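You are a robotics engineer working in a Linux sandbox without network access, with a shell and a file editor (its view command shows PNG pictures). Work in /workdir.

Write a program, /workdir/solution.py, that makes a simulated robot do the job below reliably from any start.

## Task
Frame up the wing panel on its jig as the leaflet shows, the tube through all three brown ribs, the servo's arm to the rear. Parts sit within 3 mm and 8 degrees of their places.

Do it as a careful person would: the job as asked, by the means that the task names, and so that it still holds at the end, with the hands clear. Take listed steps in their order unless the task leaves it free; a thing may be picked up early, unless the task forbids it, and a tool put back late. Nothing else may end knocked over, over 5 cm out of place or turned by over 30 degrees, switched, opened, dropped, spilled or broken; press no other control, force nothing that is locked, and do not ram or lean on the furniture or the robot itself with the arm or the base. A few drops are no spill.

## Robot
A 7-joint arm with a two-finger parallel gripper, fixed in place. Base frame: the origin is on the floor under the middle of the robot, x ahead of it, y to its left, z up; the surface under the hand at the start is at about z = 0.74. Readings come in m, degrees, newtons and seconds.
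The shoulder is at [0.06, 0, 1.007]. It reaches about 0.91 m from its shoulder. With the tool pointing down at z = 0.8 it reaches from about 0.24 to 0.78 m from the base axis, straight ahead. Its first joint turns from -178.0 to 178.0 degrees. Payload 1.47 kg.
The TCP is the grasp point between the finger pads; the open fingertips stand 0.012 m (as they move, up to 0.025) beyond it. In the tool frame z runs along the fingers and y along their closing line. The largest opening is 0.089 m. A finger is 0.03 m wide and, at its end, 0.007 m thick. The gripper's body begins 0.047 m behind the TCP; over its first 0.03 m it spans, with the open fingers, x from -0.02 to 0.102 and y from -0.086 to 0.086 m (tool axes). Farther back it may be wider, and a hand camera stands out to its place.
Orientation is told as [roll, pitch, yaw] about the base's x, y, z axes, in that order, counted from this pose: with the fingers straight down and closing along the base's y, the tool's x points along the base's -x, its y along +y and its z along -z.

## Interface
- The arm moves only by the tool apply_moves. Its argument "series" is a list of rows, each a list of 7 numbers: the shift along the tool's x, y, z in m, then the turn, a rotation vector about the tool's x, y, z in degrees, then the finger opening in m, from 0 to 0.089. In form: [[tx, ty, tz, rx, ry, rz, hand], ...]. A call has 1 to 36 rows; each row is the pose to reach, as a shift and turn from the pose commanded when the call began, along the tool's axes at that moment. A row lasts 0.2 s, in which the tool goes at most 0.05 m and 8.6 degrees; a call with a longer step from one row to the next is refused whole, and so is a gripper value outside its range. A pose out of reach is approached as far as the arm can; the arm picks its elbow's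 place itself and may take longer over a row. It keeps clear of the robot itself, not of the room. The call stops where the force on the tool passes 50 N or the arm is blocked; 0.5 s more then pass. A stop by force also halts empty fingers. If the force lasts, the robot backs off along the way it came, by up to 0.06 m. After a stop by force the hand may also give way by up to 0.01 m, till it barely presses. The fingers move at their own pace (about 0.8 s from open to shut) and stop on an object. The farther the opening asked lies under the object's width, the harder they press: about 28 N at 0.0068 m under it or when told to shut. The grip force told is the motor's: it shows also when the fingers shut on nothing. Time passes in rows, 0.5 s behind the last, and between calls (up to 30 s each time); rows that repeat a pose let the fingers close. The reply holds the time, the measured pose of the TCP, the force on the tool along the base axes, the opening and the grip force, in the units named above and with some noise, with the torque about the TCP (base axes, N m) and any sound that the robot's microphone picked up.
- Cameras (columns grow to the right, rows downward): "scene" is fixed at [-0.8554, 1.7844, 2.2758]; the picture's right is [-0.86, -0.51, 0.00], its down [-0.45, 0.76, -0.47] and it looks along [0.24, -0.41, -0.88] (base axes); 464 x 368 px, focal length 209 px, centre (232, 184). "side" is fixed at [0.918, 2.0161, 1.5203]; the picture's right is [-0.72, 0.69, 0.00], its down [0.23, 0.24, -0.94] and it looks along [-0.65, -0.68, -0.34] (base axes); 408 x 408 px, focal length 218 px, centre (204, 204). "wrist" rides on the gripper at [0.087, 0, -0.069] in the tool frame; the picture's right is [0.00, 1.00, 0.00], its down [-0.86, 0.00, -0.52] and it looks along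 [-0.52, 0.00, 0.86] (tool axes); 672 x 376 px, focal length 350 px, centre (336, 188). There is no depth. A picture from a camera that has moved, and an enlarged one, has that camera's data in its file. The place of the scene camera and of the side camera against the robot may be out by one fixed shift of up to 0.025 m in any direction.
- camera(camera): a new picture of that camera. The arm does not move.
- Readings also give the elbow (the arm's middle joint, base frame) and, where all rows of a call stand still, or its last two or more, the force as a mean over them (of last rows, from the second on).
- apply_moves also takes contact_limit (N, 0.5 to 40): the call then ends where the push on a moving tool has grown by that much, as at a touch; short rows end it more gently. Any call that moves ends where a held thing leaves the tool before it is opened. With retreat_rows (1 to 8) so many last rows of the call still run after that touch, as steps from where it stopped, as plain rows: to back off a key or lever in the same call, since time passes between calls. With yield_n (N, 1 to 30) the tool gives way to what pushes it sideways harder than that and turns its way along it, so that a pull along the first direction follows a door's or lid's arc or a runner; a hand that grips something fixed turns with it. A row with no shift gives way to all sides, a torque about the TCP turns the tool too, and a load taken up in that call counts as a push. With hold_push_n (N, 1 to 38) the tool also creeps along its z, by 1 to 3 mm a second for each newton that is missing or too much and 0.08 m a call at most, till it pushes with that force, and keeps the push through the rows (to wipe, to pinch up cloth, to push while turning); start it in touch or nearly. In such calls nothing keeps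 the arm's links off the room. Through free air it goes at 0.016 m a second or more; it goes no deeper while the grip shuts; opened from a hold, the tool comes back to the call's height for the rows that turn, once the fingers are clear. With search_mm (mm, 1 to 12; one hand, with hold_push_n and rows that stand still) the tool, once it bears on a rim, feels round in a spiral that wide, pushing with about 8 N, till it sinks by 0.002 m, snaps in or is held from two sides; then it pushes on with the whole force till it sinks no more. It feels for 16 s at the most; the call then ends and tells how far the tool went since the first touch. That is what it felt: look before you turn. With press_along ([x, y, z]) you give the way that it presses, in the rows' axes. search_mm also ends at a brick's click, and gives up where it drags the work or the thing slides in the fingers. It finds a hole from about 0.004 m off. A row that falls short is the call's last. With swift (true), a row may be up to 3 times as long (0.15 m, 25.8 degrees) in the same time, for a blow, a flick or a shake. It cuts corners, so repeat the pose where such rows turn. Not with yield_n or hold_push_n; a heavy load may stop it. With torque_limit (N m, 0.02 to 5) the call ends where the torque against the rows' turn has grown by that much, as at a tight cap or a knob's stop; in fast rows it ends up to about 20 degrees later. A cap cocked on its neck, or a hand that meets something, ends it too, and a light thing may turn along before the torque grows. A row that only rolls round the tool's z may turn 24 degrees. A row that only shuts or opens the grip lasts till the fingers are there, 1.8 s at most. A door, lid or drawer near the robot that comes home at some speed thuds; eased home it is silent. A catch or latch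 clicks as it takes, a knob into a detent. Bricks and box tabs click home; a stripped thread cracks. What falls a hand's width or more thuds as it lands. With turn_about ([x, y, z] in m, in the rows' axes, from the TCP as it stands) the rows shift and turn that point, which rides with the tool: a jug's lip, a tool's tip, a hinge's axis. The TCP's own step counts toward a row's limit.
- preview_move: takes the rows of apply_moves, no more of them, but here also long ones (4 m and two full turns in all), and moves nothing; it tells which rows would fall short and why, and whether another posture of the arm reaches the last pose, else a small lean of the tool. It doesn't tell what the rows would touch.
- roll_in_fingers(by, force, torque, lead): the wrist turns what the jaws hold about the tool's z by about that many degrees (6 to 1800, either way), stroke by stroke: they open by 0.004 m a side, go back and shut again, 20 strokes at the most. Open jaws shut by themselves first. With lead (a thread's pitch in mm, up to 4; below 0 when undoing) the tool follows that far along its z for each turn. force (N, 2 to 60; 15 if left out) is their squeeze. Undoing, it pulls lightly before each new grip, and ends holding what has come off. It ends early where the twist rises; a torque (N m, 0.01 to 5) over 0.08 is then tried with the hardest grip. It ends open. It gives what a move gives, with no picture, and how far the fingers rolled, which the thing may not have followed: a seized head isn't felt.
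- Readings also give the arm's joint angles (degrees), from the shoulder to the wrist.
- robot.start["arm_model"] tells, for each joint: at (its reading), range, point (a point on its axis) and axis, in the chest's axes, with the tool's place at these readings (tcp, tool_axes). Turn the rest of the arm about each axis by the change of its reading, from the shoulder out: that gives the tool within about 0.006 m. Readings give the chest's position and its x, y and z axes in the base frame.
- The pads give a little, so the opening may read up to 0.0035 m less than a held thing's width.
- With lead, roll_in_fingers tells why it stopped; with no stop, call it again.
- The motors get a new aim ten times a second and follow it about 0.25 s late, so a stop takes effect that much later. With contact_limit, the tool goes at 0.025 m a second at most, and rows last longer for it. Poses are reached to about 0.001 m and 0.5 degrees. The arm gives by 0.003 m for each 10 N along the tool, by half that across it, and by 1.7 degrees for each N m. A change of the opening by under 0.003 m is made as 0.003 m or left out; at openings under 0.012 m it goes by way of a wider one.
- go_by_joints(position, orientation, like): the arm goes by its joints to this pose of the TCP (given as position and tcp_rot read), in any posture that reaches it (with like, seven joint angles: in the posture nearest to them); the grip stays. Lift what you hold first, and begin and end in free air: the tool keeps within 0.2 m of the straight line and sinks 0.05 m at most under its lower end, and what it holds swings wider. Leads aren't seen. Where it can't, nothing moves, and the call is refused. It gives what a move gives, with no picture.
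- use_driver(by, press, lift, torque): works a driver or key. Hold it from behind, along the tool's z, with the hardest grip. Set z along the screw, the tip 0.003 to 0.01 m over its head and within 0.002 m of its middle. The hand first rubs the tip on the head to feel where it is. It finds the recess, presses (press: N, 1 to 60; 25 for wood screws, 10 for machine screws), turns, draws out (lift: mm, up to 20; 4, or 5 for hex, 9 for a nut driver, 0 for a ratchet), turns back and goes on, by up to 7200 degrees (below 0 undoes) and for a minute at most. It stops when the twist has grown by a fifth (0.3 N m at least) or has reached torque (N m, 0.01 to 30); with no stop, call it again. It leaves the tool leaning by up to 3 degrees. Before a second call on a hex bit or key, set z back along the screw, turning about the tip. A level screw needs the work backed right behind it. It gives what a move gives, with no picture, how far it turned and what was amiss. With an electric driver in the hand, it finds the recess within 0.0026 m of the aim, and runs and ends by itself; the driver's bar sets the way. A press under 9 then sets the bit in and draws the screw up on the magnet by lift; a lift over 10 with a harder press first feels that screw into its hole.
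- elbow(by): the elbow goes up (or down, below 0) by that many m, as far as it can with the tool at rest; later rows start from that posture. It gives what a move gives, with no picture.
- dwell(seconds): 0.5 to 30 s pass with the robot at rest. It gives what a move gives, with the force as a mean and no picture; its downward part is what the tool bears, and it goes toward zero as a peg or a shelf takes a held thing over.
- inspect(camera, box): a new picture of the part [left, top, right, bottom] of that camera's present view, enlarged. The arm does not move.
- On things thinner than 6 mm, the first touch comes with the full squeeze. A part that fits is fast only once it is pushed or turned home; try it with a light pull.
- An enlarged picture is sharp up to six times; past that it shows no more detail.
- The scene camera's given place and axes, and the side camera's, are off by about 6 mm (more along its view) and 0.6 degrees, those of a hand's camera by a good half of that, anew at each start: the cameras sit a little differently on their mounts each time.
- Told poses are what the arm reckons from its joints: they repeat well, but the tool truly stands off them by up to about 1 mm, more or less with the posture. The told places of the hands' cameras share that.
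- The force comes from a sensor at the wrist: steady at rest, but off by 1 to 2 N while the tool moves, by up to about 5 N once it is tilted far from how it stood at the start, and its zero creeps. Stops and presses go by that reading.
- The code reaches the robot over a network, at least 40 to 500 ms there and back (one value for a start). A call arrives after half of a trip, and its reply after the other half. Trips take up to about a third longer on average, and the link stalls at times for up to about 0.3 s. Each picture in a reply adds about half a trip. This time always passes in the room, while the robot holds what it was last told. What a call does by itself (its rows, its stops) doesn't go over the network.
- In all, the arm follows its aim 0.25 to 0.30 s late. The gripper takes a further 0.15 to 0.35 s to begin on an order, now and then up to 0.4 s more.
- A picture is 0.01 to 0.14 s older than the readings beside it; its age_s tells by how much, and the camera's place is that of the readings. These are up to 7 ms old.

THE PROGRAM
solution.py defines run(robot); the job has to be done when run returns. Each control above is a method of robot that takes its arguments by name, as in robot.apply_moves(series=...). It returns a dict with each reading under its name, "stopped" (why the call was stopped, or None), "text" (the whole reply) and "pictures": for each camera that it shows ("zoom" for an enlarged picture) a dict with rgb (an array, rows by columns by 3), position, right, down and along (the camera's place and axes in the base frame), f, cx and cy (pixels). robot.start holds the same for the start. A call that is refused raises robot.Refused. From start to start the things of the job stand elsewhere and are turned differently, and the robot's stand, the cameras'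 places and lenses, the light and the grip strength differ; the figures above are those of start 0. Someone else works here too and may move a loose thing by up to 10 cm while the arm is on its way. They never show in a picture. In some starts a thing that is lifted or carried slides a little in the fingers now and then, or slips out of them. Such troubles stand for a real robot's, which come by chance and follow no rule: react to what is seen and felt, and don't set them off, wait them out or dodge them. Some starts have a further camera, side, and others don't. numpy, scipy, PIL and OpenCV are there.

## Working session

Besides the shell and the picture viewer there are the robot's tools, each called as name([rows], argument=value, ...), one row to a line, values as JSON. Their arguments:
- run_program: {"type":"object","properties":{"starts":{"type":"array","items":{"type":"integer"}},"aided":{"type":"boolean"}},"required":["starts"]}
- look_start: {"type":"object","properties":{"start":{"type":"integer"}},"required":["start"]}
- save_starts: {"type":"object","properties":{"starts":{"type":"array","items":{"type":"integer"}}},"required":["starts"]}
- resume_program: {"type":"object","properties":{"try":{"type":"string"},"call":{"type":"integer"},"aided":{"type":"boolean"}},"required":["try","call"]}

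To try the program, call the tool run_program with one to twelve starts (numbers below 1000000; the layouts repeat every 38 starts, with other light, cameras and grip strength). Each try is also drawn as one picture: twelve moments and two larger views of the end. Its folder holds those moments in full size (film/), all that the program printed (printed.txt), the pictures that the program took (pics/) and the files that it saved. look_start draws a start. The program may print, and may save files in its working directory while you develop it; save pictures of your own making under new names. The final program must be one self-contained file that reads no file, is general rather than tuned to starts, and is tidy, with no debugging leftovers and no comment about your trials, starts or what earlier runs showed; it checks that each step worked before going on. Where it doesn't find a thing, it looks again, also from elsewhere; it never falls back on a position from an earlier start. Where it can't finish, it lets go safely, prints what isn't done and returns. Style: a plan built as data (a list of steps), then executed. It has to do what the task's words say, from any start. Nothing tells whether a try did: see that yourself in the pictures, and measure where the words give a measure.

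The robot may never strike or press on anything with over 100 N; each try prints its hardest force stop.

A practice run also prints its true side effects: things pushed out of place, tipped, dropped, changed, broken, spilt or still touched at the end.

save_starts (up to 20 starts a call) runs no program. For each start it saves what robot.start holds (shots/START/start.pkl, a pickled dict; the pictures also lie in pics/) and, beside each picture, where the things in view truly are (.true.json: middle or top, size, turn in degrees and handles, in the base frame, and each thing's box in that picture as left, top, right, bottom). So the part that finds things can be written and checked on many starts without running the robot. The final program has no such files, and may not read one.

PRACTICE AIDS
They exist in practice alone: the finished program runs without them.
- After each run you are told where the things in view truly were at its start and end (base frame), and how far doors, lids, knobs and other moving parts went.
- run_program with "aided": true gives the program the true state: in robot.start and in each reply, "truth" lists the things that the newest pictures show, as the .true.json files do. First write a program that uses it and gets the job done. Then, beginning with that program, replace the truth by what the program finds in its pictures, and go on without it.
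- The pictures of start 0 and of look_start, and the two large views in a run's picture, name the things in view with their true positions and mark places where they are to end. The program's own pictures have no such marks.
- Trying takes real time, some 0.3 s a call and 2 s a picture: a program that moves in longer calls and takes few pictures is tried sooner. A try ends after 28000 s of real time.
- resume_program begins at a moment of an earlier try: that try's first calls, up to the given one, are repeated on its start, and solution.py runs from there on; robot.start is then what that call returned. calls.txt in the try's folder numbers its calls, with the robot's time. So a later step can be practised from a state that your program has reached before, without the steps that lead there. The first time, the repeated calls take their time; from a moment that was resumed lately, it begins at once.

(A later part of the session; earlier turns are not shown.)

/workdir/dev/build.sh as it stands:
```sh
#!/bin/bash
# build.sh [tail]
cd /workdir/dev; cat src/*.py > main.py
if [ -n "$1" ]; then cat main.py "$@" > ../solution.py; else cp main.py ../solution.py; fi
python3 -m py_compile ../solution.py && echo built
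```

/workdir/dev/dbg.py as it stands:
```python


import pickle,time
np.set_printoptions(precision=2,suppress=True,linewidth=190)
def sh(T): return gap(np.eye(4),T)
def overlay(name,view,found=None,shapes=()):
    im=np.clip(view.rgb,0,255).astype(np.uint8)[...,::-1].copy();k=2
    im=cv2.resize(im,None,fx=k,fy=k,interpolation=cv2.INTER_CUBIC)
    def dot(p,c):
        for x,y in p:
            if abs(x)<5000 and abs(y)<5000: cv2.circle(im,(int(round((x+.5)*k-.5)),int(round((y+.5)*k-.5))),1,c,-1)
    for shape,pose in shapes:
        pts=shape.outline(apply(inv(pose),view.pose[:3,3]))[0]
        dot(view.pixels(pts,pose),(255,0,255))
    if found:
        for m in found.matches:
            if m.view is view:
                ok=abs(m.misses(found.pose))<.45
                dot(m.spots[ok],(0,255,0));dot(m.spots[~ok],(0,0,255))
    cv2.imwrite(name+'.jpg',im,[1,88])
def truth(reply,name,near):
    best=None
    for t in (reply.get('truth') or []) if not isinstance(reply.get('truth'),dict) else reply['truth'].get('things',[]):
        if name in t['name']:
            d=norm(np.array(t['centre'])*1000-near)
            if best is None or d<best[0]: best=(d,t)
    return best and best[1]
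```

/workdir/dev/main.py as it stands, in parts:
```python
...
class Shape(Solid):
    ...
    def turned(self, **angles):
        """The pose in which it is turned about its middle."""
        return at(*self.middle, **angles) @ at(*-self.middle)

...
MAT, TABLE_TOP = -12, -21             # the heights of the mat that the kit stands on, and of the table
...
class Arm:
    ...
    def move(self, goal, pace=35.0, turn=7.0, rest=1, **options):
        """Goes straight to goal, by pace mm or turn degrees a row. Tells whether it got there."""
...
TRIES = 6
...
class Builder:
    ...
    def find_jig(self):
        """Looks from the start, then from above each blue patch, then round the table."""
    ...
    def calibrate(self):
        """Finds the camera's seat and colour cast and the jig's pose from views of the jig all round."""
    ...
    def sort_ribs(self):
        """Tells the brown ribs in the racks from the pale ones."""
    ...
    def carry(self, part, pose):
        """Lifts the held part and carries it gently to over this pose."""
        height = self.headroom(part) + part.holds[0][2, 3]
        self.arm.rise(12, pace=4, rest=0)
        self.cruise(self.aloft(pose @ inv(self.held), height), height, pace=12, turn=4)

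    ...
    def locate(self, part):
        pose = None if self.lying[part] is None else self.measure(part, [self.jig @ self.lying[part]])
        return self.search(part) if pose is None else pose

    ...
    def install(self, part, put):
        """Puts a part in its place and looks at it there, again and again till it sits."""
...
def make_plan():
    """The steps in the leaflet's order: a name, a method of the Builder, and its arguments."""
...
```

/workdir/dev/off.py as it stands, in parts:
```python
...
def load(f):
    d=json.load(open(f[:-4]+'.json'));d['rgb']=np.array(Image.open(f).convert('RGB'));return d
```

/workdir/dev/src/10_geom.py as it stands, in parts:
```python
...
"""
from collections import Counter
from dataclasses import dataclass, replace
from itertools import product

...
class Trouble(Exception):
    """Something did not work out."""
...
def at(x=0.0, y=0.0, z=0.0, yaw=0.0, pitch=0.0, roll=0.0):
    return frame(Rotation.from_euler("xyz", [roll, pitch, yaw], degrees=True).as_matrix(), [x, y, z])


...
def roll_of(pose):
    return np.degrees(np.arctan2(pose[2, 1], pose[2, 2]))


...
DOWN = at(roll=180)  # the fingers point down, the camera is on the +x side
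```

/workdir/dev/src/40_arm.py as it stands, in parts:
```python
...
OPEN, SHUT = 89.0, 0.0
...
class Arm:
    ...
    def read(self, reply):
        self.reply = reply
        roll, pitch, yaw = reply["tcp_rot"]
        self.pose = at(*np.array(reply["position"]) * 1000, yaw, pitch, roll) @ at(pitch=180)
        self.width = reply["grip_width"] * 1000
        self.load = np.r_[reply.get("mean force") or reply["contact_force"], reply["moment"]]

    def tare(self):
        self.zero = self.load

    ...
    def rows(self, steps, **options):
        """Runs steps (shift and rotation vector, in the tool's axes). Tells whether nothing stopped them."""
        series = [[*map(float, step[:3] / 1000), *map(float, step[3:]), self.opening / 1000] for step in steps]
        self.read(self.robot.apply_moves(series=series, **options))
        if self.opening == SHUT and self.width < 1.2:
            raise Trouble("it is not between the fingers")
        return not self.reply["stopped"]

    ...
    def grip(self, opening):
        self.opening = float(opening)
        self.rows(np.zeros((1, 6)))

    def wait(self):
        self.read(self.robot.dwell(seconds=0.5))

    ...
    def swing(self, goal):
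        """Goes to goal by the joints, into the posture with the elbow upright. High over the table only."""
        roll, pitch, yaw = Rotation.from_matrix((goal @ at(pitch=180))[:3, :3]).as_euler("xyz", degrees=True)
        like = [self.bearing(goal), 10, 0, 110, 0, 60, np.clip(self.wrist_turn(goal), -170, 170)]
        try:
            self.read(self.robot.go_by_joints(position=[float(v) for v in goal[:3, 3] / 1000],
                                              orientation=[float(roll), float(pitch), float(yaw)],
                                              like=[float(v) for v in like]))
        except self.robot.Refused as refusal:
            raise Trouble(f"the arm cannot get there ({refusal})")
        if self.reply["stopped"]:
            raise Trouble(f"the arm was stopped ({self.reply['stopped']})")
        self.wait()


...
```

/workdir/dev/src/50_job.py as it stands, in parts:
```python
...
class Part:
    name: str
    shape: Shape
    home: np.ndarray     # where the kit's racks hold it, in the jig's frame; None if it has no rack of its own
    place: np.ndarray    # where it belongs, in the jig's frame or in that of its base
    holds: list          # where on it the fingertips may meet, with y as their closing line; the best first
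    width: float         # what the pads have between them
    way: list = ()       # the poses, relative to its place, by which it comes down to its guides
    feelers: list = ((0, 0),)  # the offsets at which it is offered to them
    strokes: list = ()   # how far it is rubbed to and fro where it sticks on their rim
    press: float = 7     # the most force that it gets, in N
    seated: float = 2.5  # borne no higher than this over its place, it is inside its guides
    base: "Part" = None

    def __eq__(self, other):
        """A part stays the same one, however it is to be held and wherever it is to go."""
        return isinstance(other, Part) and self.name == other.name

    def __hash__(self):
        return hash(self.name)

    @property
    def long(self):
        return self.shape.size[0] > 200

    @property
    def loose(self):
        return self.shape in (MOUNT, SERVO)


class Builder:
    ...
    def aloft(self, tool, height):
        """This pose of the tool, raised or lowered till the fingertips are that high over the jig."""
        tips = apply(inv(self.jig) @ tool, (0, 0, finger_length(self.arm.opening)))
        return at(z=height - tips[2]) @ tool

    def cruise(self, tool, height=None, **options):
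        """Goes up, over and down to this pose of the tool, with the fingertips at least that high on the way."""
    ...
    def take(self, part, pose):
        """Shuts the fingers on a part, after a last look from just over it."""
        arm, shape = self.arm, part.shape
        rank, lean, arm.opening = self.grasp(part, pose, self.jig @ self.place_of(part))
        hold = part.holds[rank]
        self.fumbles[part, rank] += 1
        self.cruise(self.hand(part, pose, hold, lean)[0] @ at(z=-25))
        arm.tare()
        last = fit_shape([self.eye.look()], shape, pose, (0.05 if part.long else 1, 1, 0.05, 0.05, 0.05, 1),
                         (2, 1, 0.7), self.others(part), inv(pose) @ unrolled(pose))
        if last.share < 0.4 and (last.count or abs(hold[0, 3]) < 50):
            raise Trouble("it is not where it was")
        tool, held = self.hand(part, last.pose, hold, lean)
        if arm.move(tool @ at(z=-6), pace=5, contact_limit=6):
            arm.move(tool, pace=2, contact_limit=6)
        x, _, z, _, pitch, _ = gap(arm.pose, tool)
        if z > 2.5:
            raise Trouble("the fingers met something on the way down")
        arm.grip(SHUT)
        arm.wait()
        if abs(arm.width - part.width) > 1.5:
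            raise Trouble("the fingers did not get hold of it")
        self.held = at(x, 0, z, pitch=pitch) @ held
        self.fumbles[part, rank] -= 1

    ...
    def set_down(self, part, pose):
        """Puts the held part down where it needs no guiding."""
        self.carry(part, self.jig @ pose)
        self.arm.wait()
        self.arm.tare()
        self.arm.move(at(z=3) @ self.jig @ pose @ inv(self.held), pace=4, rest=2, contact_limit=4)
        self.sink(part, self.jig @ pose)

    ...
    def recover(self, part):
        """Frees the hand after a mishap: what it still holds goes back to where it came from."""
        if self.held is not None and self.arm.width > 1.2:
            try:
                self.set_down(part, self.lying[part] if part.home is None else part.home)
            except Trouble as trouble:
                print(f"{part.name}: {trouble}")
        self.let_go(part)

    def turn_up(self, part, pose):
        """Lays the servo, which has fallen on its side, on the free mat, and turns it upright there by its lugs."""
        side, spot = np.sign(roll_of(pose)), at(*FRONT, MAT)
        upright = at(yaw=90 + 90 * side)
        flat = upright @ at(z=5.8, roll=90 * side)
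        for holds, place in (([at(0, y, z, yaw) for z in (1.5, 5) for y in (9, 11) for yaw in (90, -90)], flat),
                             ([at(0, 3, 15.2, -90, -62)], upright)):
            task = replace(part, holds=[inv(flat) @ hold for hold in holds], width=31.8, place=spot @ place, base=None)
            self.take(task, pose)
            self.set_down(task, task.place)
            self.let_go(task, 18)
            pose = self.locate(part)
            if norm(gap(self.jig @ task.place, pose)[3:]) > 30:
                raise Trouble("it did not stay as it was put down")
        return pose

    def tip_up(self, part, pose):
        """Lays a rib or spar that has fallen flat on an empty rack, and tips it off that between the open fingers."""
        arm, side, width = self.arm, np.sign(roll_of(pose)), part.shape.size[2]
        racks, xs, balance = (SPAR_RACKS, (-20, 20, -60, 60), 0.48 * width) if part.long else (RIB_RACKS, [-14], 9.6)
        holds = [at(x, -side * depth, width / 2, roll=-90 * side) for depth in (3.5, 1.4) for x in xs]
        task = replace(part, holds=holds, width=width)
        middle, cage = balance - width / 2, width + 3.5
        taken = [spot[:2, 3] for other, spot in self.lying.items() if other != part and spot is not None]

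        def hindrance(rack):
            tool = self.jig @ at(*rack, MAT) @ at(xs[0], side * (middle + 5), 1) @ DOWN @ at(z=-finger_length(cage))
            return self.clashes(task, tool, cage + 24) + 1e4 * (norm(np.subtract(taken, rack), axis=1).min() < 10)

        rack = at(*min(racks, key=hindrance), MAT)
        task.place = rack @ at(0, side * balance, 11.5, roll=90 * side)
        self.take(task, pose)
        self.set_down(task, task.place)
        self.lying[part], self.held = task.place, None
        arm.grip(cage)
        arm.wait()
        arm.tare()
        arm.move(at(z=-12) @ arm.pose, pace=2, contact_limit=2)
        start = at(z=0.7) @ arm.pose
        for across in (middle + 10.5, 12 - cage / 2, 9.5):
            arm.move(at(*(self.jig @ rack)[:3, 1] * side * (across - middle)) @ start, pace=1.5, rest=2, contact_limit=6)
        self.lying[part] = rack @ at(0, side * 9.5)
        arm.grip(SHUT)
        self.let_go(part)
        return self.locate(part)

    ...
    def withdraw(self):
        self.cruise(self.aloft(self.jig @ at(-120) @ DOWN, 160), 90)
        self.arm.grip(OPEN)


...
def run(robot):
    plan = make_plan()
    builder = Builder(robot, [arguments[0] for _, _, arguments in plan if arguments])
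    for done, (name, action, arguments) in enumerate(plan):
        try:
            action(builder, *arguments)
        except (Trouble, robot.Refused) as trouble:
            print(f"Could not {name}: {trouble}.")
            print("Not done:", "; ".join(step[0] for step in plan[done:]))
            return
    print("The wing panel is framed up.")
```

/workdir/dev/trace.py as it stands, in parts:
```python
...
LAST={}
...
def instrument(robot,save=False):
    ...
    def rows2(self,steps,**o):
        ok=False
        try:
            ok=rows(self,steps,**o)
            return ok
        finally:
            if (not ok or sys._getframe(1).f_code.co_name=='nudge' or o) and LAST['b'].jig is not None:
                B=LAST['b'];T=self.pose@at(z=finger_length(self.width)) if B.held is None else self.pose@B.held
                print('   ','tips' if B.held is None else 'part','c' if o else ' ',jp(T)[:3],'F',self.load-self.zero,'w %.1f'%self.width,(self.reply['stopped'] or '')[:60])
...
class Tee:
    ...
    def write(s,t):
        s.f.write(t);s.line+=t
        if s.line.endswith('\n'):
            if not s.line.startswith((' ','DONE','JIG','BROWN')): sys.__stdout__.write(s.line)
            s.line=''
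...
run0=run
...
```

```bash
cd /workdir; sed -n 110,260p runs/027_start0/log.txt | cut -c1-150 | grep -v 'fit\[search' | head -130
```

```text
    tips c [ -40.49 -225.15  -11.65] F [-0.18  0.02  0.22 -0.01  0.02  0.  ] w 14.7 stopped in row 5: the force on the tool changed by as much a
    tips c [ -40.89 -236.05  -11.46] F [ 0.11 -0.21 -0.27 -0.01  0.04  0.  ] w 14.7 
    tips c [ -40.99 -229.55  -10.55] F [ 0.   -0.08 -0.33 -0.03  0.02  0.  ] w 14.7 
    tips c [ -39.99 -234.75  -11.55] F [ 0.04 -0.02 -0.17 -0.02  0.02  0.  ] w 14.7 
   fit[measure] n129 0.96 479 [-2.3  -0.68  0.62  0.15 -0.44  0.2 ] 
   AT low spar t 452 err 242.7 [ -22.8  -235.65  -11.64    0.22   -0.39    0.24] 
   GRASP [-20.   0.   3.] yaw 0 (0, 14)
   fit[take] n130 0.91 595 [ 0.01  0.21  0.02  0.    0.01 -0.05] 
    tips c [ -42.64 -236.25   -3.26] F [-0.1   0.    0.    0.   -0.01  0.  ] w 14.7 
    tips c [ -42.23 -236.15   -8.66] F [-0.2   0.1   0.   -0.02 -0.02  0.01] w 14.7 
   fit[sight] n131 1.00 230 [ 0.   -0.38  0.    0.   -0.   -0.07] 
   jig[sight] 0.92 331 [ 0.67 -0.52  0.01 -0.04 -0.01 -0.04]
    part c [34.38  0.26 14.46] F [ 0.1   0.08 -0.1   0.    0.02  0.  ] w 2.9 
    part c [35.02 -0.8  11.23] F [0.29 0.12 0.07 0.   0.08 0.  ] w 2.9 
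    part   [35.12 -0.7  10.33] F [ 0.17 -0.01  0.14  0.    0.04  0.  ] w 2.9 
    part   [34.55 -0.64  8.93] F [ 1.06 -0.1   1.57 -0.18 -0.03 -0.08] w 2.9 
    part   [34.94 -0.49  6.67] F [ 1.52  0.03  2.22 -0.26 -0.01 -0.07] w 3.2 
    part   [35.   -0.73  5.6 ] F [ 0.57  0.38  3.04 -0.28 -0.03 -0.07] w 3.2 
    part   [35.1  -0.79  5.57] F [-0.71  0.91  5.46 -0.21  0.02 -0.06] w 3.2 
    part   [35.2  -0.79  5.57] F [-1.6   1.    7.7  -0.19  0.06 -0.07] w 3.2 
    part   [34.51 -0.54  5.63] F [ 1.85 -0.54  0.79 -0.19 -0.05 -0.1 ] w 3.2 
   SINK 5.4
    part   [34.61 -0.49  5.56] F [ 0.34  1.33  3.98 -0.23  0.   -0.14] w 3.2 
    part   [34.61 -0.54  5.53] F [-0.03  1.53  4.63 -0.23  0.   -0.13] w 3.2 
    part   [34.75 -1.74  5.63] F [ 0.84  2.05  4.29 -0.21 -0.02 -0.12] w 3.2 
    part   [34.95 -2.74  5.63] F [ 0.81  2.27  4.28 -0.21  0.   -0.13] w 3.2 
    part   [34.95 -2.84  5.63] F [ 0.08  0.7   6.13 -0.18  0.   -0.1 ] w 3.2 
    part   [34.86 -2.84  5.63] F [ 2.04 -0.65  3.73 -0.18 -0.05 -0.08] w 3.2 
    part   [34.76 -2.24  5.63] F [ 1.3  -1.79  4.11 -0.16 -0.02 -0.08] w 3.2 
    part   [34.46 -1.84  5.63] F [ 0.36 -2.25  6.31 -0.12  0.01 -0.08] w 3.2 
    part   [34.56 -0.54  5.63] F [ 2.11 -2.04  3.64 -0.15 -0.03 -0.07] w 3.2 
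    part   [34.57  0.26  5.73] F [ 1.67 -2.64  5.65 -0.13 -0.02 -0.07] w 3.2 
    part   [34.44  2.46  4.86] F [ 2.44 -2.04  3.47 -0.03 -0.05 -0.01] w 3.2 
    part   [34.44  2.46  4.86] F [ 2.62 -1.21  3.63 -0.02 -0.05 -0.03] w 3.2 
    part   [34.9   2.5   3.19] F [ 2.03 -0.62  3.29  0.19 -0.03 -0.03] w 3.2 
   RUB drops
    part   [35.05  2.4   2.79] F [-0.2   0.55  6.12  0.2   0.04 -0.07] w 3.2 
    part   [35.05  2.4   2.79] F [-0.34 -0.1   6.98  0.21  0.03 -0.05] w 3.2 
    part   [35.05  2.4   2.69] F [-1.05 -0.29  9.    0.23  0.07 -0.03] w 2.9 
    part   [34.85  2.4   2.68] F [ 3.45  0.28  1.98  0.15 -0.06 -0.1 ] w 2.9 
    part   [34.5   1.9   2.86] F [ 1.54  1.58  0.7   0.1  -0.02 -0.05] w 2.9 
   SINK 2.8
    part   [34.35  2.1   2.75] F [ 0.71  2.84  2.48  0.11  0.   -0.07] w 2.9 
    part   [34.4   2.1   2.76] F [-1.46  3.99  5.14  0.1   0.07 -0.11] w 2.9 
    part   [34.6   1.    3.06] F [-0.67  5.59  4.67  0.05  0.03 -0.15] w 2.9 
    part   [34.69  0.95  2.92] F [-1.79  6.81  5.19  0.08  0.07 -0.15] w 3.2 
    part   [34.78  0.95  2.92] F [-0.08  7.4   4.44  0.04  0.02 -0.16] w 3.2 
    part   [34.78  0.95  2.92] F [-0.04  7.34  4.4   0.07  0.04 -0.16] w 3.2 
    part   [34.78  0.95  2.92] F [-0.55  4.62  6.43  0.13  0.05 -0.1 ] w 3.2 
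    part   [34.7   0.95  2.92] F [ 1.27  3.51  3.92  0.19  0.01 -0.08] w 2.9 
    part   [34.65  0.95  2.92] F [ 0.95  1.8   4.14  0.15  0.   -0.04] w 2.9 
    part   [34.7   0.95  2.92] F [ 0.67  0.45  6.06  0.22  0.01 -0.01] w 2.9 
    part   [34.56  0.95  3.09] F [ 1.04 -1.02  4.35  0.11 -0.01 -0.02] w 2.9 
    part   [34.56  0.95  3.09] F [ 1.09 -2.12  5.82  0.14 -0.02  0.03] w 2.9 
    part   [34.66  1.65  2.99] F [ 1.3  -3.1   4.05  0.09 -0.02  0.06] w 2.9 
    part   [34.66  1.61  3.02] F [ 1.51 -3.94  3.96  0.13 -0.02  0.08] w 2.9 
    part   [34.72  1.71  3.02] F [-0.26 -5.64  6.54  0.13  0.02  0.11] w 3.2 
    part   [34.43  2.66  3.06] F [ 1.47 -5.67  3.93  0.09  0.    0.09] w 3.2 
    part   [34.38  2.66  3.06] F [ 0.5  -8.05  5.81  0.11  0.03  0.15] w 3.2 
    part   [34.36  2.66  3.16] F [ 3.67 -4.13 -0.54  0.02 -0.07  0.06] w 3.2 
    part   [34.37  2.66  3.16] F [ 0.83 -3.39  0.52 -0.03  0.02  0.05] w 2.9 
    part   [34.37  2.66  3.16] F [-0.1  -2.63  0.84 -0.06  0.02  0.02] w 2.9 
    part   [34.5   2.66  3.16] F [ 0.14 -2.48  0.48 -0.07  0.02  0.  ] w 2.9 
    part   [34.6   2.66  3.16] F [ 0.01 -2.63  0.48 -0.05  0.02  0.01] w 2.9 
    part   [34.5   2.96  4.16] F [ 0.5  -0.63 -0.5  -0.08  0.02 -0.03] w 2.9 
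   RUB caught
   fit[measure] n135 0.78 280 [-0.07 -0.8   2.72 -1.05  0.91  0.19] 
   AT low spar t 544 err 2.9 [ 34.36  -0.9    2.72  -1.1    0.91 -89.9 ] [ 0.9   0.36  2.72 -1.1   0.91  0.11]
   fit[measure] n143 0.75 274 [-0.    0.06 -0.21  0.41 -0.07 -0.02] 
   GRASP [20.  0.  3.] yaw 0 (0, 14)
   fit[take] n144 0.87 375 [ 0.    0.24  0.01 -0.01 -0.   -0.1 ] 
    tips c [ 33.83 -20.84  10.3 ] F [ 0.   -0.4   0.1   0.07  0.02  0.  ] w 14.7 
    tips c [ 34.78 -20.64   4.6 ] F [ 0.1   0.    0.3   0.    0.03 -0.01] w 14.7 
    part c [34.81 -0.35  4.56] F [ 0.85 -1.49  0.16  0.06 -0.03  0.03] w 2.9 
    part   [34.57 -0.45  3.16] F [ 1.26 -2.5   1.01  0.11  0.01  0.07] w 2.9 
    part   [34.83 -0.55  2.33] F [-0.45 -1.82  3.82  0.2   0.05  0.05] w 2.9 
    part   [34.93 -0.55  1.93] F [-1.9  -1.55  6.59  0.19  0.08  0.04] w 2.9 
    part   [34.68 -0.6   1.9 ] F [ 2.35 -0.06  0.2   0.12 -0.03  0.02] w 2.9 
   SINK 1.9
   fit[measure] n148 0.71 255 [-0.04 -0.81  2.85 -2.41  0.67  0.23] 
   AT low spar t 590 err 2.8 [ 34.07  -0.06   2.78  -1.42   0.7  -89.98] [ 0.06  0.07  2.78 -1.42  0.7   0.03]
   fit[measure] n156 0.79 284 [-0.02  0.07 -0.17  1.02  0.09  0.01] 
   GRASP [20.  0.  3.] yaw 0 (0, 14)
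   fit[take] n157 0.86 370 [ 0.    0.29  0.   -0.01 -0.   -0.08] 
    tips c [ 33.87 -19.4   10.9 ] F [-0.1   0.1  -0.1  -0.02 -0.01  0.  ] w 14.7 
    tips c [ 33.93 -19.55   4.1 ] F [-0.2   0.2   0.   -0.02 -0.02  0.  ] w 14.7 
    part c [34.65  0.31  4.59] F [ 3.32 -0.22 -0.79  0.13 -0.11  0.22] w 3.2 
    part   [34.71  0.56  3.15] F [ 0.67  0.46  1.72  0.08 -0.03  0.2 ] w 3.2 
    part   [34.76  0.45  2.92] F [ 0.77  1.06  3.76  0.2  -0.04  0.2 ] w 3.2 
    part   [34.95  0.55  2.12] F [-1.35  0.29  5.85  0.21 -0.01  0.19] w 3.2 
    part   [34.71  0.55  2.12] F [ 3.28 -0.1  -0.01  0.13 -0.1   0.22] w 3.2 
    part   [34.71  0.51  2.19] F [ 0.73  0.01  0.54  0.13 -0.03  0.2 ] w 3.2 
   SINK 1.7
   fit[measure] n161 0.79 286 [-0.05 -0.69  2.24 -2.47  0.81  0.3 ] 
   AT low spar t 637 err 2.8 [ 33.86   0.17   2.81  -2.17   0.83 -89.99] [-0.17 -0.14  2.81 -2.17  0.83  0.02]
   fit[measure] n169 0.69 250 [-0.    0.13 -0.32  0.6   0.01  0.04] 
   GRASP [20.  0.  3.] yaw 0 (0, 14)
   fit[take] n170 0.98 240 [ 0.    0.22  0.    0.01  0.   -0.1 ] 
    tips c [ 34.14 -20.    10.2 ] F [-0.2  -0.3   0.    0.05 -0.03  0.  ] w 14.7 
    tips c [ 32.85 -19.6    4.8 ] F [ 0.1  -0.3   0.    0.05  0.02  0.  ] w 14.7 
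    part c [34.65  0.82  4.28] F [ 3.36 -0.17 -0.5   0.16 -0.07  0.03] w 2.9 
    part   [34.61  0.27  3.34] F [ 2.34  0.14  1.32  0.11 -0.05 -0.02] w 2.9 
    part   [34.56  0.21  2.74] F [ 0.33 -1.05  5.3   0.29 -0.01  0.01] w 2.9 
    part   [34.56  0.21  2.64] F [-0.5  -0.92  7.02  0.26 -0.01  0.  ] w 2.9 
    part   [34.51  0.16  2.71] F [ 2.97  0.67  0.53  0.21 -0.06  0.  ] w 2.9 
    part   [34.56  0.16  2.71] F [ 1.28 -0.06  0.88  0.17 -0.03  0.01] w 2.9 
   SINK 2.0
   fit[measure] n174 0.79 286 [-0.08 -0.73  1.84 -2.32  0.84  0.13] 
   AT low spar t 683 err 2.5 [ 34.42   0.07   2.48  -0.55   0.76 -89.92] [-0.07  0.42  2.48 -0.55  0.76  0.09]
   fit[measure] n182 0.74 268 [-0.02  0.01  0.23 -0.94  0.22  0.11] 
   GRASP [20.  0.  3.] yaw 0 (0, 14)
   fit[take] n183 0.92 392 [ 0.    0.1   0.   -0.01  0.   -0.16] 
    tips c [ 33.88 -19.81  10.3 ] F [ 0.1   0.2   0.3  -0.02  0.01  0.01] w 14.7 
    tips c [ 34.18 -19.01   4.8 ] F [0.1  0.   0.2  0.   0.02 0.01] w 14.7 
    part c [34.27  0.14  4.4 ] F [ 2.87  0.99 -0.24  0.12 -0.05 -0.02] w 2.9 
    part   [34.53  0.48  3.23] F [0.86 0.53 2.44 0.12 0.01 0.01] w 2.9 
    part   [34.58  0.53  3.17] F [-0.62  0.16  5.12  0.21  0.05  0.01] w 2.9 
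    part   [34.63  0.48  2.83] F [-0.23  0.67  6.64  0.2   0.03 -0.05] w 2.9 
    part   [34.83  0.44  2.23] F [-0.61  1.29  8.13  0.14  0.06 -0.01] w 2.9 
    part   [34.61  0.54  2.23] F [ 3.72 -0.01  0.22  0.08 -0.06  0.  ] w 2.9 
    part   [34.62  0.49  2.19] F [ 1.33  0.36  0.69  0.05 -0.01 -0.01] w 2.9 
   SINK 2.1
   fit[measure] n187 0.79 284 [-0.03 -0.58  2.58 -2.06  0.4   0.1 ] 
   AT low spar t 731 err 2.8 [ 34.3    0.48   2.72  -0.42   0.87 -89.94] [-0.48  0.3   2.72 -0.42  0.87  0.06]
   fit[measure] n195 0.78 279 [ 0.01 -0.11  0.22 -0.62 -0.16 -0.04] 
   GRASP [20.  0.  3.] yaw 0 (0, 14)
   fit[take] n196 0.97 238 [ 0.    0.3   0.01 -0.01 -0.   -0.03] 
    tips c [ 34.23 -19.5   10.6 ] F [ 0.   -0.2  -0.2   0.02  0.01  0.01] w 14.7 
    tips c [ 33.42 -18.88   4.7 ] F [ 0.2  -0.1  -0.1   0.    0.03  0.  ] w 14.7 
    part c [34.36  0.63  5.38] F [ 2.42  1.3  -0.58  0.1  -0.04 -0.02] w 2.9 
```

```bash
cd /workdir; awk '/toppled pale rib/{f=1} f' runs/027_start0/log.txt | cut -c1-150 | head -70; echo ======; cut -c1-150 runs/027_start10/log.txt | sed -n 8,50p
```

```text
toppled pale rib at -160 mm 1 [-150.   -110.    -12.      0.      0.    126.49]
   fit[measure] n205 0.40 81 [ 1.1   4.46 -2.36 33.89 -6.73  3.38] 
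   fit[search] 0.74 401 [-158.06 -112.6    -8.43   84.45   -1.58  124.56]
   fit[search] 0.73 400 [-158.06 -112.6    -8.43   84.47   -1.58  124.56]
   fit[measure] n211 0.86 189 [ 0.15  0.25  0.25  8.13 -0.03 -0.22] 
   AT pale rib at -160 mm t 905 err 155.2 [-158.15 -112.55   -7.44   92.73   -1.3   124.34] 
   GRASP [-14.   -1.4  12.5] yaw 0 (0, np.float64(36.0))
   fit[take] n212 0.83 116 [ 0.25  0.02  0.03 -0.01  0.02  0.  ] 
    tips c [-139.17 -116.96   -3.7 ] F [ 0.2   0.1   0.   -0.01  0.03  0.  ] w 35.5 
    tips c [-140.06 -116.36   -9.6 ] F [-0.1  -0.1  -0.1   0.02  0.    0.  ] w 35.5 
pale rib at -160 mm: the fingers did not get hold of it
   fit[measure] n214 0.87 219 [ 1.79 -1.86 -1.11  0.53 -1.2  -1.51] 
   AT pale rib at -160 mm t 933 err 157.4 [-160.32 -111.86   -8.96   93.37    0.36  123.06] 
   GRASP [-14.   -1.4  12.5] yaw 0 (0, np.float64(36.0))
   fit[take] n215 0.84 124 [ 0.09  0.01  0.08 -0.   -0.02  0.01] 
    tips c [-142.57 -115.83   -4.97] F [-0.1   0.    0.    0.    0.   -0.02] w 36.0 
    tips c [-141.68 -117.01  -10.07] F [ 0.   -0.2   0.2   0.03  0.01 -0.01] w 36.0 
    tips   [-141.68 -117.31   -9.26] F [-0.39 -0.29  1.92  0.    0.02  0.  ] w 0.0 
pale rib at -160 mm: it is not between the fingers
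   fit[measure] n217 0.84 227 [-0.15 -0.26 -0.53  0.62  0.75  0.09] 
   AT pale rib at -160 mm t 958 err 157.9 [-160.87 -112.41   -8.77   94.04    0.29  123.69] 
   GRASP [-14.   -1.4  12.5] yaw 0 (0, np.float64(36.0))
   fit[take] n218 0.88 129 [-0.03  0.   -0.16 -0.   -0.03  0.  ] 
    tips c [-142.7  -116.77   -5.17] F [ 0.1   0.    0.   -0.01  0.02  0.  ] w 36.0 
    tips c [-142.59 -117.87   -9.67] F [ 0.3  -0.2   0.    0.01  0.03  0.  ] w 36.0 
    tips   [-142.53 -117.99   -9.16] F [ 0.35 -0.31  1.18  0.02  0.02  0.  ] w 0.0 
pale rib at -160 mm: it is not between the fingers
   fit[measure] n220 0.87 232 [ 0.02 -1.01  0.14 -0.53  0.04 -0.11] 
   AT pale rib at -160 mm t 984 err 157.9 [-161.01 -112.58   -8.92   93.64    0.45  123.57] 
   GRASP [-14.   -1.4  12.5] yaw 0 (0, np.float64(36.0))
   fit[take] n221 0.88 129 [ 0.04  0.02  0.11 -0.01  0.05 -0.  ] 
    tips c [-142.07 -116.83   -5.57] F [-0.1   0.    0.2   0.01 -0.02  0.01] w 36.0 
    tips c [-142.14 -117.25  -11.07] F [-0.2  -0.1   0.1   0.01 -0.04  0.  ] w 36.0 
    tips   [-142.67 -116.41   -9.06] F [-0.59  0.28  1.78  0.04  0.05  0.01] w 0.0 stopped in row 1: the force on the tool passed its limit at 
pale rib at -160 mm: it is not between the fingers
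   fit[measure] n223 0.85 223 [ 0.17 -0.15  0.18  0.49 -0.14  0.1 ] 
   AT pale rib at -160 mm t 1010 err 158.0 [-161.11 -112.4    -8.73   94.21    0.41  123.29] 
   GRASP [-14.   -1.4  12.5] yaw 0 (0, np.float64(36.0))
   fit[take] n224 0.90 132 [ 0.2   0.02  0.23 -0.    0.03  0.01] 
    tips c [-142.95 -117.6    -4.51] F [ 0.    0.    0.    0.    0.   -0.01] w 35.5 
    tips c [-142.52 -116.57  -10.21] F [-0.1   0.1   0.   -0.02 -0.02 -0.01] w 35.5 
    tips   [-142.45 -116.64   -9.26] F [-0.37  0.01  1.96  0.03  0.05  0.  ] w 0.0 
pale rib at -160 mm: it is not between the fingers
   fit[measure] n226 0.84 227 [-0.74  0.05 -0.13  0.61  1.37 -0.1 ] 
   AT pale rib at -160 mm t 1036 err 157.9 [-160.91 -112.97   -9.     94.79    0.49  124.51] 
   GRASP [-14.   -1.4  12.5] yaw 0 (0, np.float64(36.0))
   fit[take] n227 0.87 124 [ 0.14 -0.   -0.06 -0.   -0.04  0.01] 
    tips c [-142.71 -117.18   -4.57] F [ 0.2   0.2   0.1  -0.04  0.03  0.  ] w 36.0 
    tips c [-142.93 -117.68  -10.17] F [-0.1   0.2   0.3  -0.03 -0.01  0.  ] w 36.0 
    tips   [-143.06 -117.44   -9.16] F [-0.48 -0.11  1.82 -0.02 -0.01  0.02] w 0.0 
pale rib at -160 mm: it is not between the fingers
   fit[measure] n229 0.89 237 [-0.24 -0.4  -0.11 -0.92  0.71  0.15] 
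   AT pale rib at -160 mm t 1061 err 158.0 [-161.15 -113.39   -8.83   93.99    0.36  125.05] 
FAILED pale rib at -160 mm it does not sit in its place
   fit[measure] n231 0.94 144 [-0.4   0.04  0.47 -0.04 -0.18 -0.02] 
   AT pale rib at -120 mm t 1066 err 397.9 [-108.55  263.78  -11.07   -0.04   -0.17   -0.15] 
   GRASP [-8.  0.  8.] yaw 0 (0, 14)
   fit[take] n232 0.93 110 [-0.54  0.24 -0.   -0.03 -0.01  0.09] 
    tips c [-118.58  263.78    1.83] F [0.4  0.   0.1  0.01 0.07 0.  ] w 14.7 
    tips c [-117.24  264.11   -4.47] F [ 0.3   0.1  -0.1  -0.02  0.05  0.  ] w 14.7 
   fit[sight] n233 0.95 54 [ 0.   -0.39  0.   -0.   -0.    0.19] 
   jig[sight] 0.96 404 [ 0.13  0.65  0.1   0.09 -0.04  0.08]
    part c [  -3.61 -119.52   18.41] F [-0.13 -0.22  0.44  0.   -0.04  0.01] w 3.2 
    part c [  -3.61 -119.02   17.21] F [-0.2  -0.21  0.5   0.01 -0.03  0.01] w 3.2 
    part   [  -4.71 -119.92   15.3 ] F [-0.09 -0.23  0.47  0.03 -0.04  0.01] w 3.2 
    part   [  -3.55 -119.32   13.42] F [-0.02 -0.15  0.43 -0.02  0.    0.01] w 3.2 
    part   [  -3.7  -119.22   11.31] F [-0.18 -0.1   0.28 -0.01 -0.03  0.01] w 3.2 
    part   [  -3.7  -119.12    9.31] F [-0.11 -0.15  0.48  0.   -0.01  0.01] w 3.2 
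    part   [  -3.69 -119.22    7.41] F [-0.11 -0.28  0.38  0.02 -0.01  0.01] w 3.2 
    part   [  -3.73 -119.22    5.62] F [-0.51  0.01  1.47 -0.03 -0.05  0.  ] w 3.2 
======
    tips c [ -39.53 -225.76   -9.57] F [-0.1  -0.3   0.2   0.04 -0.01  0.  ] w 13.7 
toppled tall spar 1 [  6.94 -10.56  10.     0.     0.   -72.37]
   fit[measure] n21 0.44 171 [ 0.15 -1.31 -0.23 19.2  -2.11  0.06] 
   fit[search] 0.87 1086 [ -1.94  14.19 -10.51  24.83  -0.03 -73.7 ]
   fit[search] 0.86 1082 [ -3.42  16.58 -10.92  21.82  -0.04 -73.7 ]
   fit[search] 0.88 1497 [ 10.71  -2.43  -1.08  70.33  -0.05 -73.69]
   fit[search] 0.92 1532 [ 11.14  -2.83   5.47 103.36  -0.05 -73.7 ]
   fit[search] 0.86 1447 [  5.26  18.     1.39  86.46  -0.06 -73.69]
   fit[search] 0.86 1446 [  4.36  19.28  -1.08  70.38  -0.06 -73.68]
   fit[search] 0.90 1490 [  5.51  16.41   5.45 103.36  -0.04 -73.7 ]
   fit[measure] n29 0.85 438 [ 1.47  0.64 -0.34  0.98 -0.01 -0.  ] 
   AT tall spar t 106 err 40.9 [ 11.66  -4.32   6.17 104.29   0.04 -73.74] 
   GRASP [-20.   -1.4   8. ] yaw 0 (0, np.float64(21.0))
   fit[take] n30 0.73 194 [ 0.    0.    0.12  0.   -0.01  0.02] 
    tips c [-2.88 12.91  9.07] F [0.1  0.1  0.3  0.   0.02 0.  ] w 20.8 
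    tips c [-1.39 12.53  3.95] F [-1.    0.1   3.    0.    0.04 -0.01] w 21.2 
    tips   [-1.23 12.12  3.57] F [-1.12 -0.35  2.81 -0.01 -0.05  0.  ] w 0.0 
tall spar: it is not between the fingers
   fit[measure] n34 0.89 348 [ 3.79 -3.23 -4.13 -1.84 -0.28  0.21] 
   AT tall spar t 124 err 46.9 [ 17.2   -6.7    4.24 102.37  -0.05 -74.04] 
   fit[measure] n42 0.82 328 [ 0.09  0.46 -0.61  1.28 -0.1  -0.27] 
   fit[measure] n42 0.93 414 [-0.13  0.4   0.2  -0.76  0.05  0.2 ] 
   GRASP [20.   1.4  8. ] yaw 0 (0, np.float64(27.0))
   fit[take] n43 0.99 295 [ 0.    0.08  0.27 -0.   -0.06  0.01] 
    tips c [ 14.66 -28.11   6.  ] F [ 0.4   0.   -0.1   0.    0.07  0.02] w 26.9 
    tips c [ 16.61 -28.28   3.64] F [ 0.3   0.   -0.3   0.01  0.06  0.  ] w 26.9 stopped in row 4: the force on the tool changed by as much a
tall spar: the fingers met something on the way down
   fit[measure] n47 0.94 379 [-0.25  0.62  0.2  -0.64 -0.02 -0.12] 
   AT tall spar t 160 err 47.0 [  2.24 -11.12   0.46 -78.95   0.07 -74.03] 
   fit[measure] n55 0.93 369 [-0.13 -0.14  0.1   0.6   0.02  0.08] 
   fit[measure] n55 0.82 275 [ 0.13  0.95 -0.47  0.62 -0.06 -0.18] 
   GRASP [-60.    1.4   8. ] yaw 0 (0, np.float64(27.0))
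   fit[take] n56 0.98 281 [ 0.    0.09  0.31 -0.    0.01 -0.03] 
    tips c [-7.29 49.09  6.21] F [-0.1  -0.1   0.    0.   -0.01  0.  ] w 26.9 
    tips c [-5.4  49.23  3.55] F [-2.5   0.1   5.3  -0.06  0.09 -0.01] w 27.3 
tall spar: the fingers met something on the way down
   fit[measure] n60 0.95 372 [-0.06  0.04  0.38  0.24 -0.   -0.02] 
   AT tall spar t 195 err 46.9 [  2.17 -11.     0.91 -78.13   0.02 -74.03] 
   fit[measure] n68 0.95 369 [-0.36 -0.    0.04 -0.29  0.03 -0.04] 
   fit[measure] n68 0.77 260 [-0.11  0.79 -0.51  0.3  -0.06 -0.02] 
   GRASP [-20.    3.5   8. ] yaw 0 (0, np.float64(21.0))
   fit[take] n69 0.98 283 [ 0.    0.05  0.11 -0.   -0.   -0.02] 
    tips c [ 3.67 11.12  4.18] F [ 0.3   0.1   0.4  -0.03  0.06 -0.02] w 20.8 
```

```bash
cd /workdir; nproc; grep -h DONE runs/026_start92/log.txt | head -20; grep -h DONE runs/027_start0/log.txt; ls runs/027_start0/pics | wc -l; ls -la --time-style=full-iso runs/027_start*/log.txt; ls -la --time-style=full-iso runs/026_start*/log.txt
```

```text
2
DONE tall spar t 114 real 228
DONE low spar t 192 real 387
DONE pale rib at -160 mm t 243 real 477
DONE pale rib at -120 mm t 294 real 584
DONE pale rib at -80 mm t 343 real 678
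DONE pale rib at -40 mm t 392 real 766
DONE pale rib at 0 mm t 441 real 859
DONE pale rib at 40 mm t 490 real 949
DONE brown rib at 80 mm t 535 real 1035
DONE brown rib at 120 mm t 580 real 1125
DONE brown rib at 160 mm t 625 real 1213
DONE tube t 676 real 1295
DONE servo mount t 737 real 1407
DONE servo t 794 real 1504
DONE trailing edge t 856 real 1620
DONE leading edge t 917 real 1745
DONE top spar t 970 real 1862
DONE low spar t 848 real 1252
506
-rw-r--r-- 1 agent agent 54122 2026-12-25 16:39:02.330877330 +0000 runs/027_start0/log.txt
-rw-r--r-- 1 agent agent  1395 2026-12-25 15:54:22.819034066 +0000 runs/027_start1/log.txt
-rw-r--r-- 1 agent agent 31804 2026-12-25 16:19:11.330827095 +0000 runs/027_start10/log.txt
-rw-r--r-- 1 agent agent  1389 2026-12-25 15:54:58.397260064 +0000 runs/027_start4/log.txt
-rw-r--r-- 1 agent agent  1389 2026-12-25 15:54:55.458765689 +0000 runs/027_start5/log.txt
-rw-r--r-- 1 agent agent  1460 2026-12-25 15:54:49.033082636 +0000 runs/027_start6/log.txt
-rw-r--r-- 1 agent agent  29719 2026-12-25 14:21:37.056361455 +0000 runs/026_start105/log.txt
-rw-r--r-- 1 agent agent  34397 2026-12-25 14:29:00.037020299 +0000 runs/026_start108/log.txt
-rw-r--r-- 1 agent agent  57829 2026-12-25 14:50:49.959028458 +0000 runs/026_start111/log.txt
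-rw-r--r-- 1 agent agent   2942 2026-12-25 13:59:45.962474258 +0000 runs/026_start41/log.txt
-rw-r--r-- 1 agent agent  38133 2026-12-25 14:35:39.177935797 +0000 runs/026_start55/log.txt
-rw-r--r-- 1 agent agent  32802 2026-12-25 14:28:44.894423809 +0000 runs/026_start78/log.txt
-rw-r--r-- 1 agent agent 125907 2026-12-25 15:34:37.598714322 +0000 runs/026_start8/log.txt
-rw-r--r-- 1 agent agent  35624 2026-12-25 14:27:28.824678659 +0000 runs/026_start9/log.txt
-rw-r--r-- 1 agent agent  32092 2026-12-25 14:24:25.103243202 +0000 runs/026_start92/log.txt
-rw-r--r-- 1 agent agent  36294 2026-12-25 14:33:34.328076088 +0000 runs/026_start94/log.txt
-rw-r--r-- 1 agent agent  32938 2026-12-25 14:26:50.499837207 +0000 runs/026_start95/log.txt
-rw-r--r-- 1 agent agent  17082 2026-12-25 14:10:12.810500697 +0000 runs/026_start99/log.txt
```

```bash
cd /workdir/dev; ls ../shots | tr '\n' ' '; python3 - <<'EOF'
import re
p='src/50_job.py';s=open(p).read()
s=s.replace('''    seated: float = 2.5  # borne no higher than this over its place, it is inside its guides
''','''    seated: float = 2.5  # borne no higher than this over its place, it is inside its guides
    short: float = 2.5   # how far over a hold the fingertips may come to a stop
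''')
s=s.replace('''        if z > 2.5:
            raise Trouble("the fingers met something on the way down")
''','''        if z > part.short:
            raise Trouble("the fingers met something on the way down")
''')
s=s.replace('''        holds = [at(x, -side * depth, width / 2, roll=-90 * side) for depth in (3.5, 1.4) for x in xs]
        task = replace(part, holds=holds, width=width)
''','''        holds = [at(x, -4.5 * side, width / 2, roll=-90 * side) for x in xs]
        task = replace(part, holds=holds, width=width, short=5)
''')
s=s.replace('''        self.take(task, pose)
        self.set_down(task, task.place)
        self.lying[part], self.held = task.place, None
''','''        self.take(task, pose @ part.shape.turned(roll=90 * side - roll_of(pose)))
        self.set_down(task, task.place)
        self.lying[part], self.held = task.place, None
''')
s=s.replace('''            print("Not done:", "; ".join(step[0] for step in plan[done:]))
            return
''','''            print("Not done:", "; ".join(step[0] for step in plan[done:]))
            with suppress(Trouble):
                builder.withdraw()
            return
''')
s=s.replace("except (Trouble, robot.Refused) as trouble:","except Trouble as trouble:")
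s=s.replace('''        self.cruise(self.aloft(self.jig @ at(-120) @ DOWN, 160), 90)
        self.arm.grip(OPEN)
''','''        if self.jig is not None:
            self.cruise(self.aloft(self.jig @ at(-120) @ DOWN, 160), 90)
        self.arm.grip(OPEN)
''')
open(p,'w').write(s)
p='src/10_geom.py';s=open(p).read()
s=s.replace("from collections import Counter\n","from collections import Counter\nfrom contextlib import suppress\n")
open(p,'w').write(s)
p='src/40_arm.py';s=open(p).read()
s=s.replace('''        self.read(self.robot.apply_moves(series=series, **options))
''','''        self.order(self.robot.apply_moves, series=series, **options)
''')
s=s.replace('''    def tare(self):''','''    def order(self, control, **arguments):
        try:
            self.read(control(**arguments))
        except self.robot.Refused as refusal:
            raise Trouble(f"the robot refused ({refusal})")

    def tare(self):''')
s=s.replace('''        try:
            self.read(self.robot.go_by_joints(position=[float(v) for v in goal[:3, 3] / 1000],
                                              orientation=[float(roll), float(pitch), float(yaw)],
                                              like=[float(v) for v in like]))
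        except self.robot.Refused as refusal:
            raise Trouble(f"the arm cannot get there ({refusal})")
''','''        self.order(self.robot.go_by_joints, position=[float(v) for v in goal[:3, 3] / 1000],
                   orientation=[float(roll), float(pitch), float(yaw)], like=[float(v) for v in like])
''')
s=s.replace("self.read(self.robot.dwell(seconds=0.5))","self.order(self.robot.dwell, seconds=0.5)")
open(p,'w').write(s)
EOF
python3 - <<'EOF'
import pickle,glob
for s in (0,6,10,38,44):
    try: print(s,pickle.load(open(f'/workdir/shots/{s}/start.pkl','rb'))['position'])
    except Exception as e: print(s,e)
EOF
```

```text
0 1 10 11 12 13 14 15 16 17 18 19 2 20 21 22 23 24 25 26 27 28 29 3 30 31 32 33 34 35 36 37 39 4 40 41 45 46 49 5 50 51 54 55 56 6 61 7 8 9 0 [0.4136, 0.2072, 1.0546]
6 [0.3823, -0.261, 1.0867]
10 [0.3737, 0.0907, 1.0818]
38 [Errno 2] No such file or directory: '/workdir/shots/38/start.pkl'
44 [Errno 2] No such file or directory: '/workdir/shots/44/start.pkl'
```

```bash
cd /workdir/dev; cat > t8.py <<'EOF'
def test(robot):
    mode={0.4136:0,0.3823:1,0.3737:2}.get(round(robot.start['position'][0],4))
    if mode is None: return run0(robot)
    global TRIES;TRIES=3
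    plan=make_plan()
    b=Builder(robot,[a[0] for _,_,a in plan if a])
    b.find_jig();b.calibrate();b.sort_ribs()
    def topple(p,spot,side):
        b.take(p,b.locate(p))
        b.carry(p,b.jig@spot)
        b.arm.move(b.jig@at(z=25)@spot@at(roll=side*35)@inv(b.held),pace=5,turn=4)
        b.arm.move(b.jig@at(z=9)@spot@at(roll=side*35)@inv(b.held),pace=3)
        b.arm.grip(50);b.lying[p]=spot;b.held=None;b.arm.move(at(z=40)@b.arm.pose)
        print('toppled',p.name,side,sh(spot))
    steps=[a for _,_,a in plan if a]
    for k,(p,put) in enumerate(steps[:5]):
        if k==0: topple(p,*[(at(2,19,0,-110),-1),(at(0,-10,0,-50),1),(at(7,-10,0,-78),1)][mode])
        if k==2: topple(p,*[(at(-150,-110,MAT,126),1),(at(-4,60,16,10),1),(at(-170,-20,MAT,-90),1)][mode])
        if k==3 and mode!=1: topple(p,*[(at(-4,60,16,-10),-1),None,(at(-4,20,16,0),-1)][mode])
        if k==4: break
        try: b.install(p,put)
        except Trouble as t: print('FAILED',p.name,t);break
    b.withdraw()
EOF
python3 - <<'EOF'
s=open('trace.py').read()
s=s.replace('''        ok=False
        try:
''','''        ok=False
        if time.time()-LAST['t0']>CAP: raise SystemError('time cap')
        try:
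''').replace("LAST={}\n","LAST={};CAP=3000\n")
open('trace.py','w').write(s)
EOF
./build.sh dbg.py t8.py trace.py
```

```text
built
```

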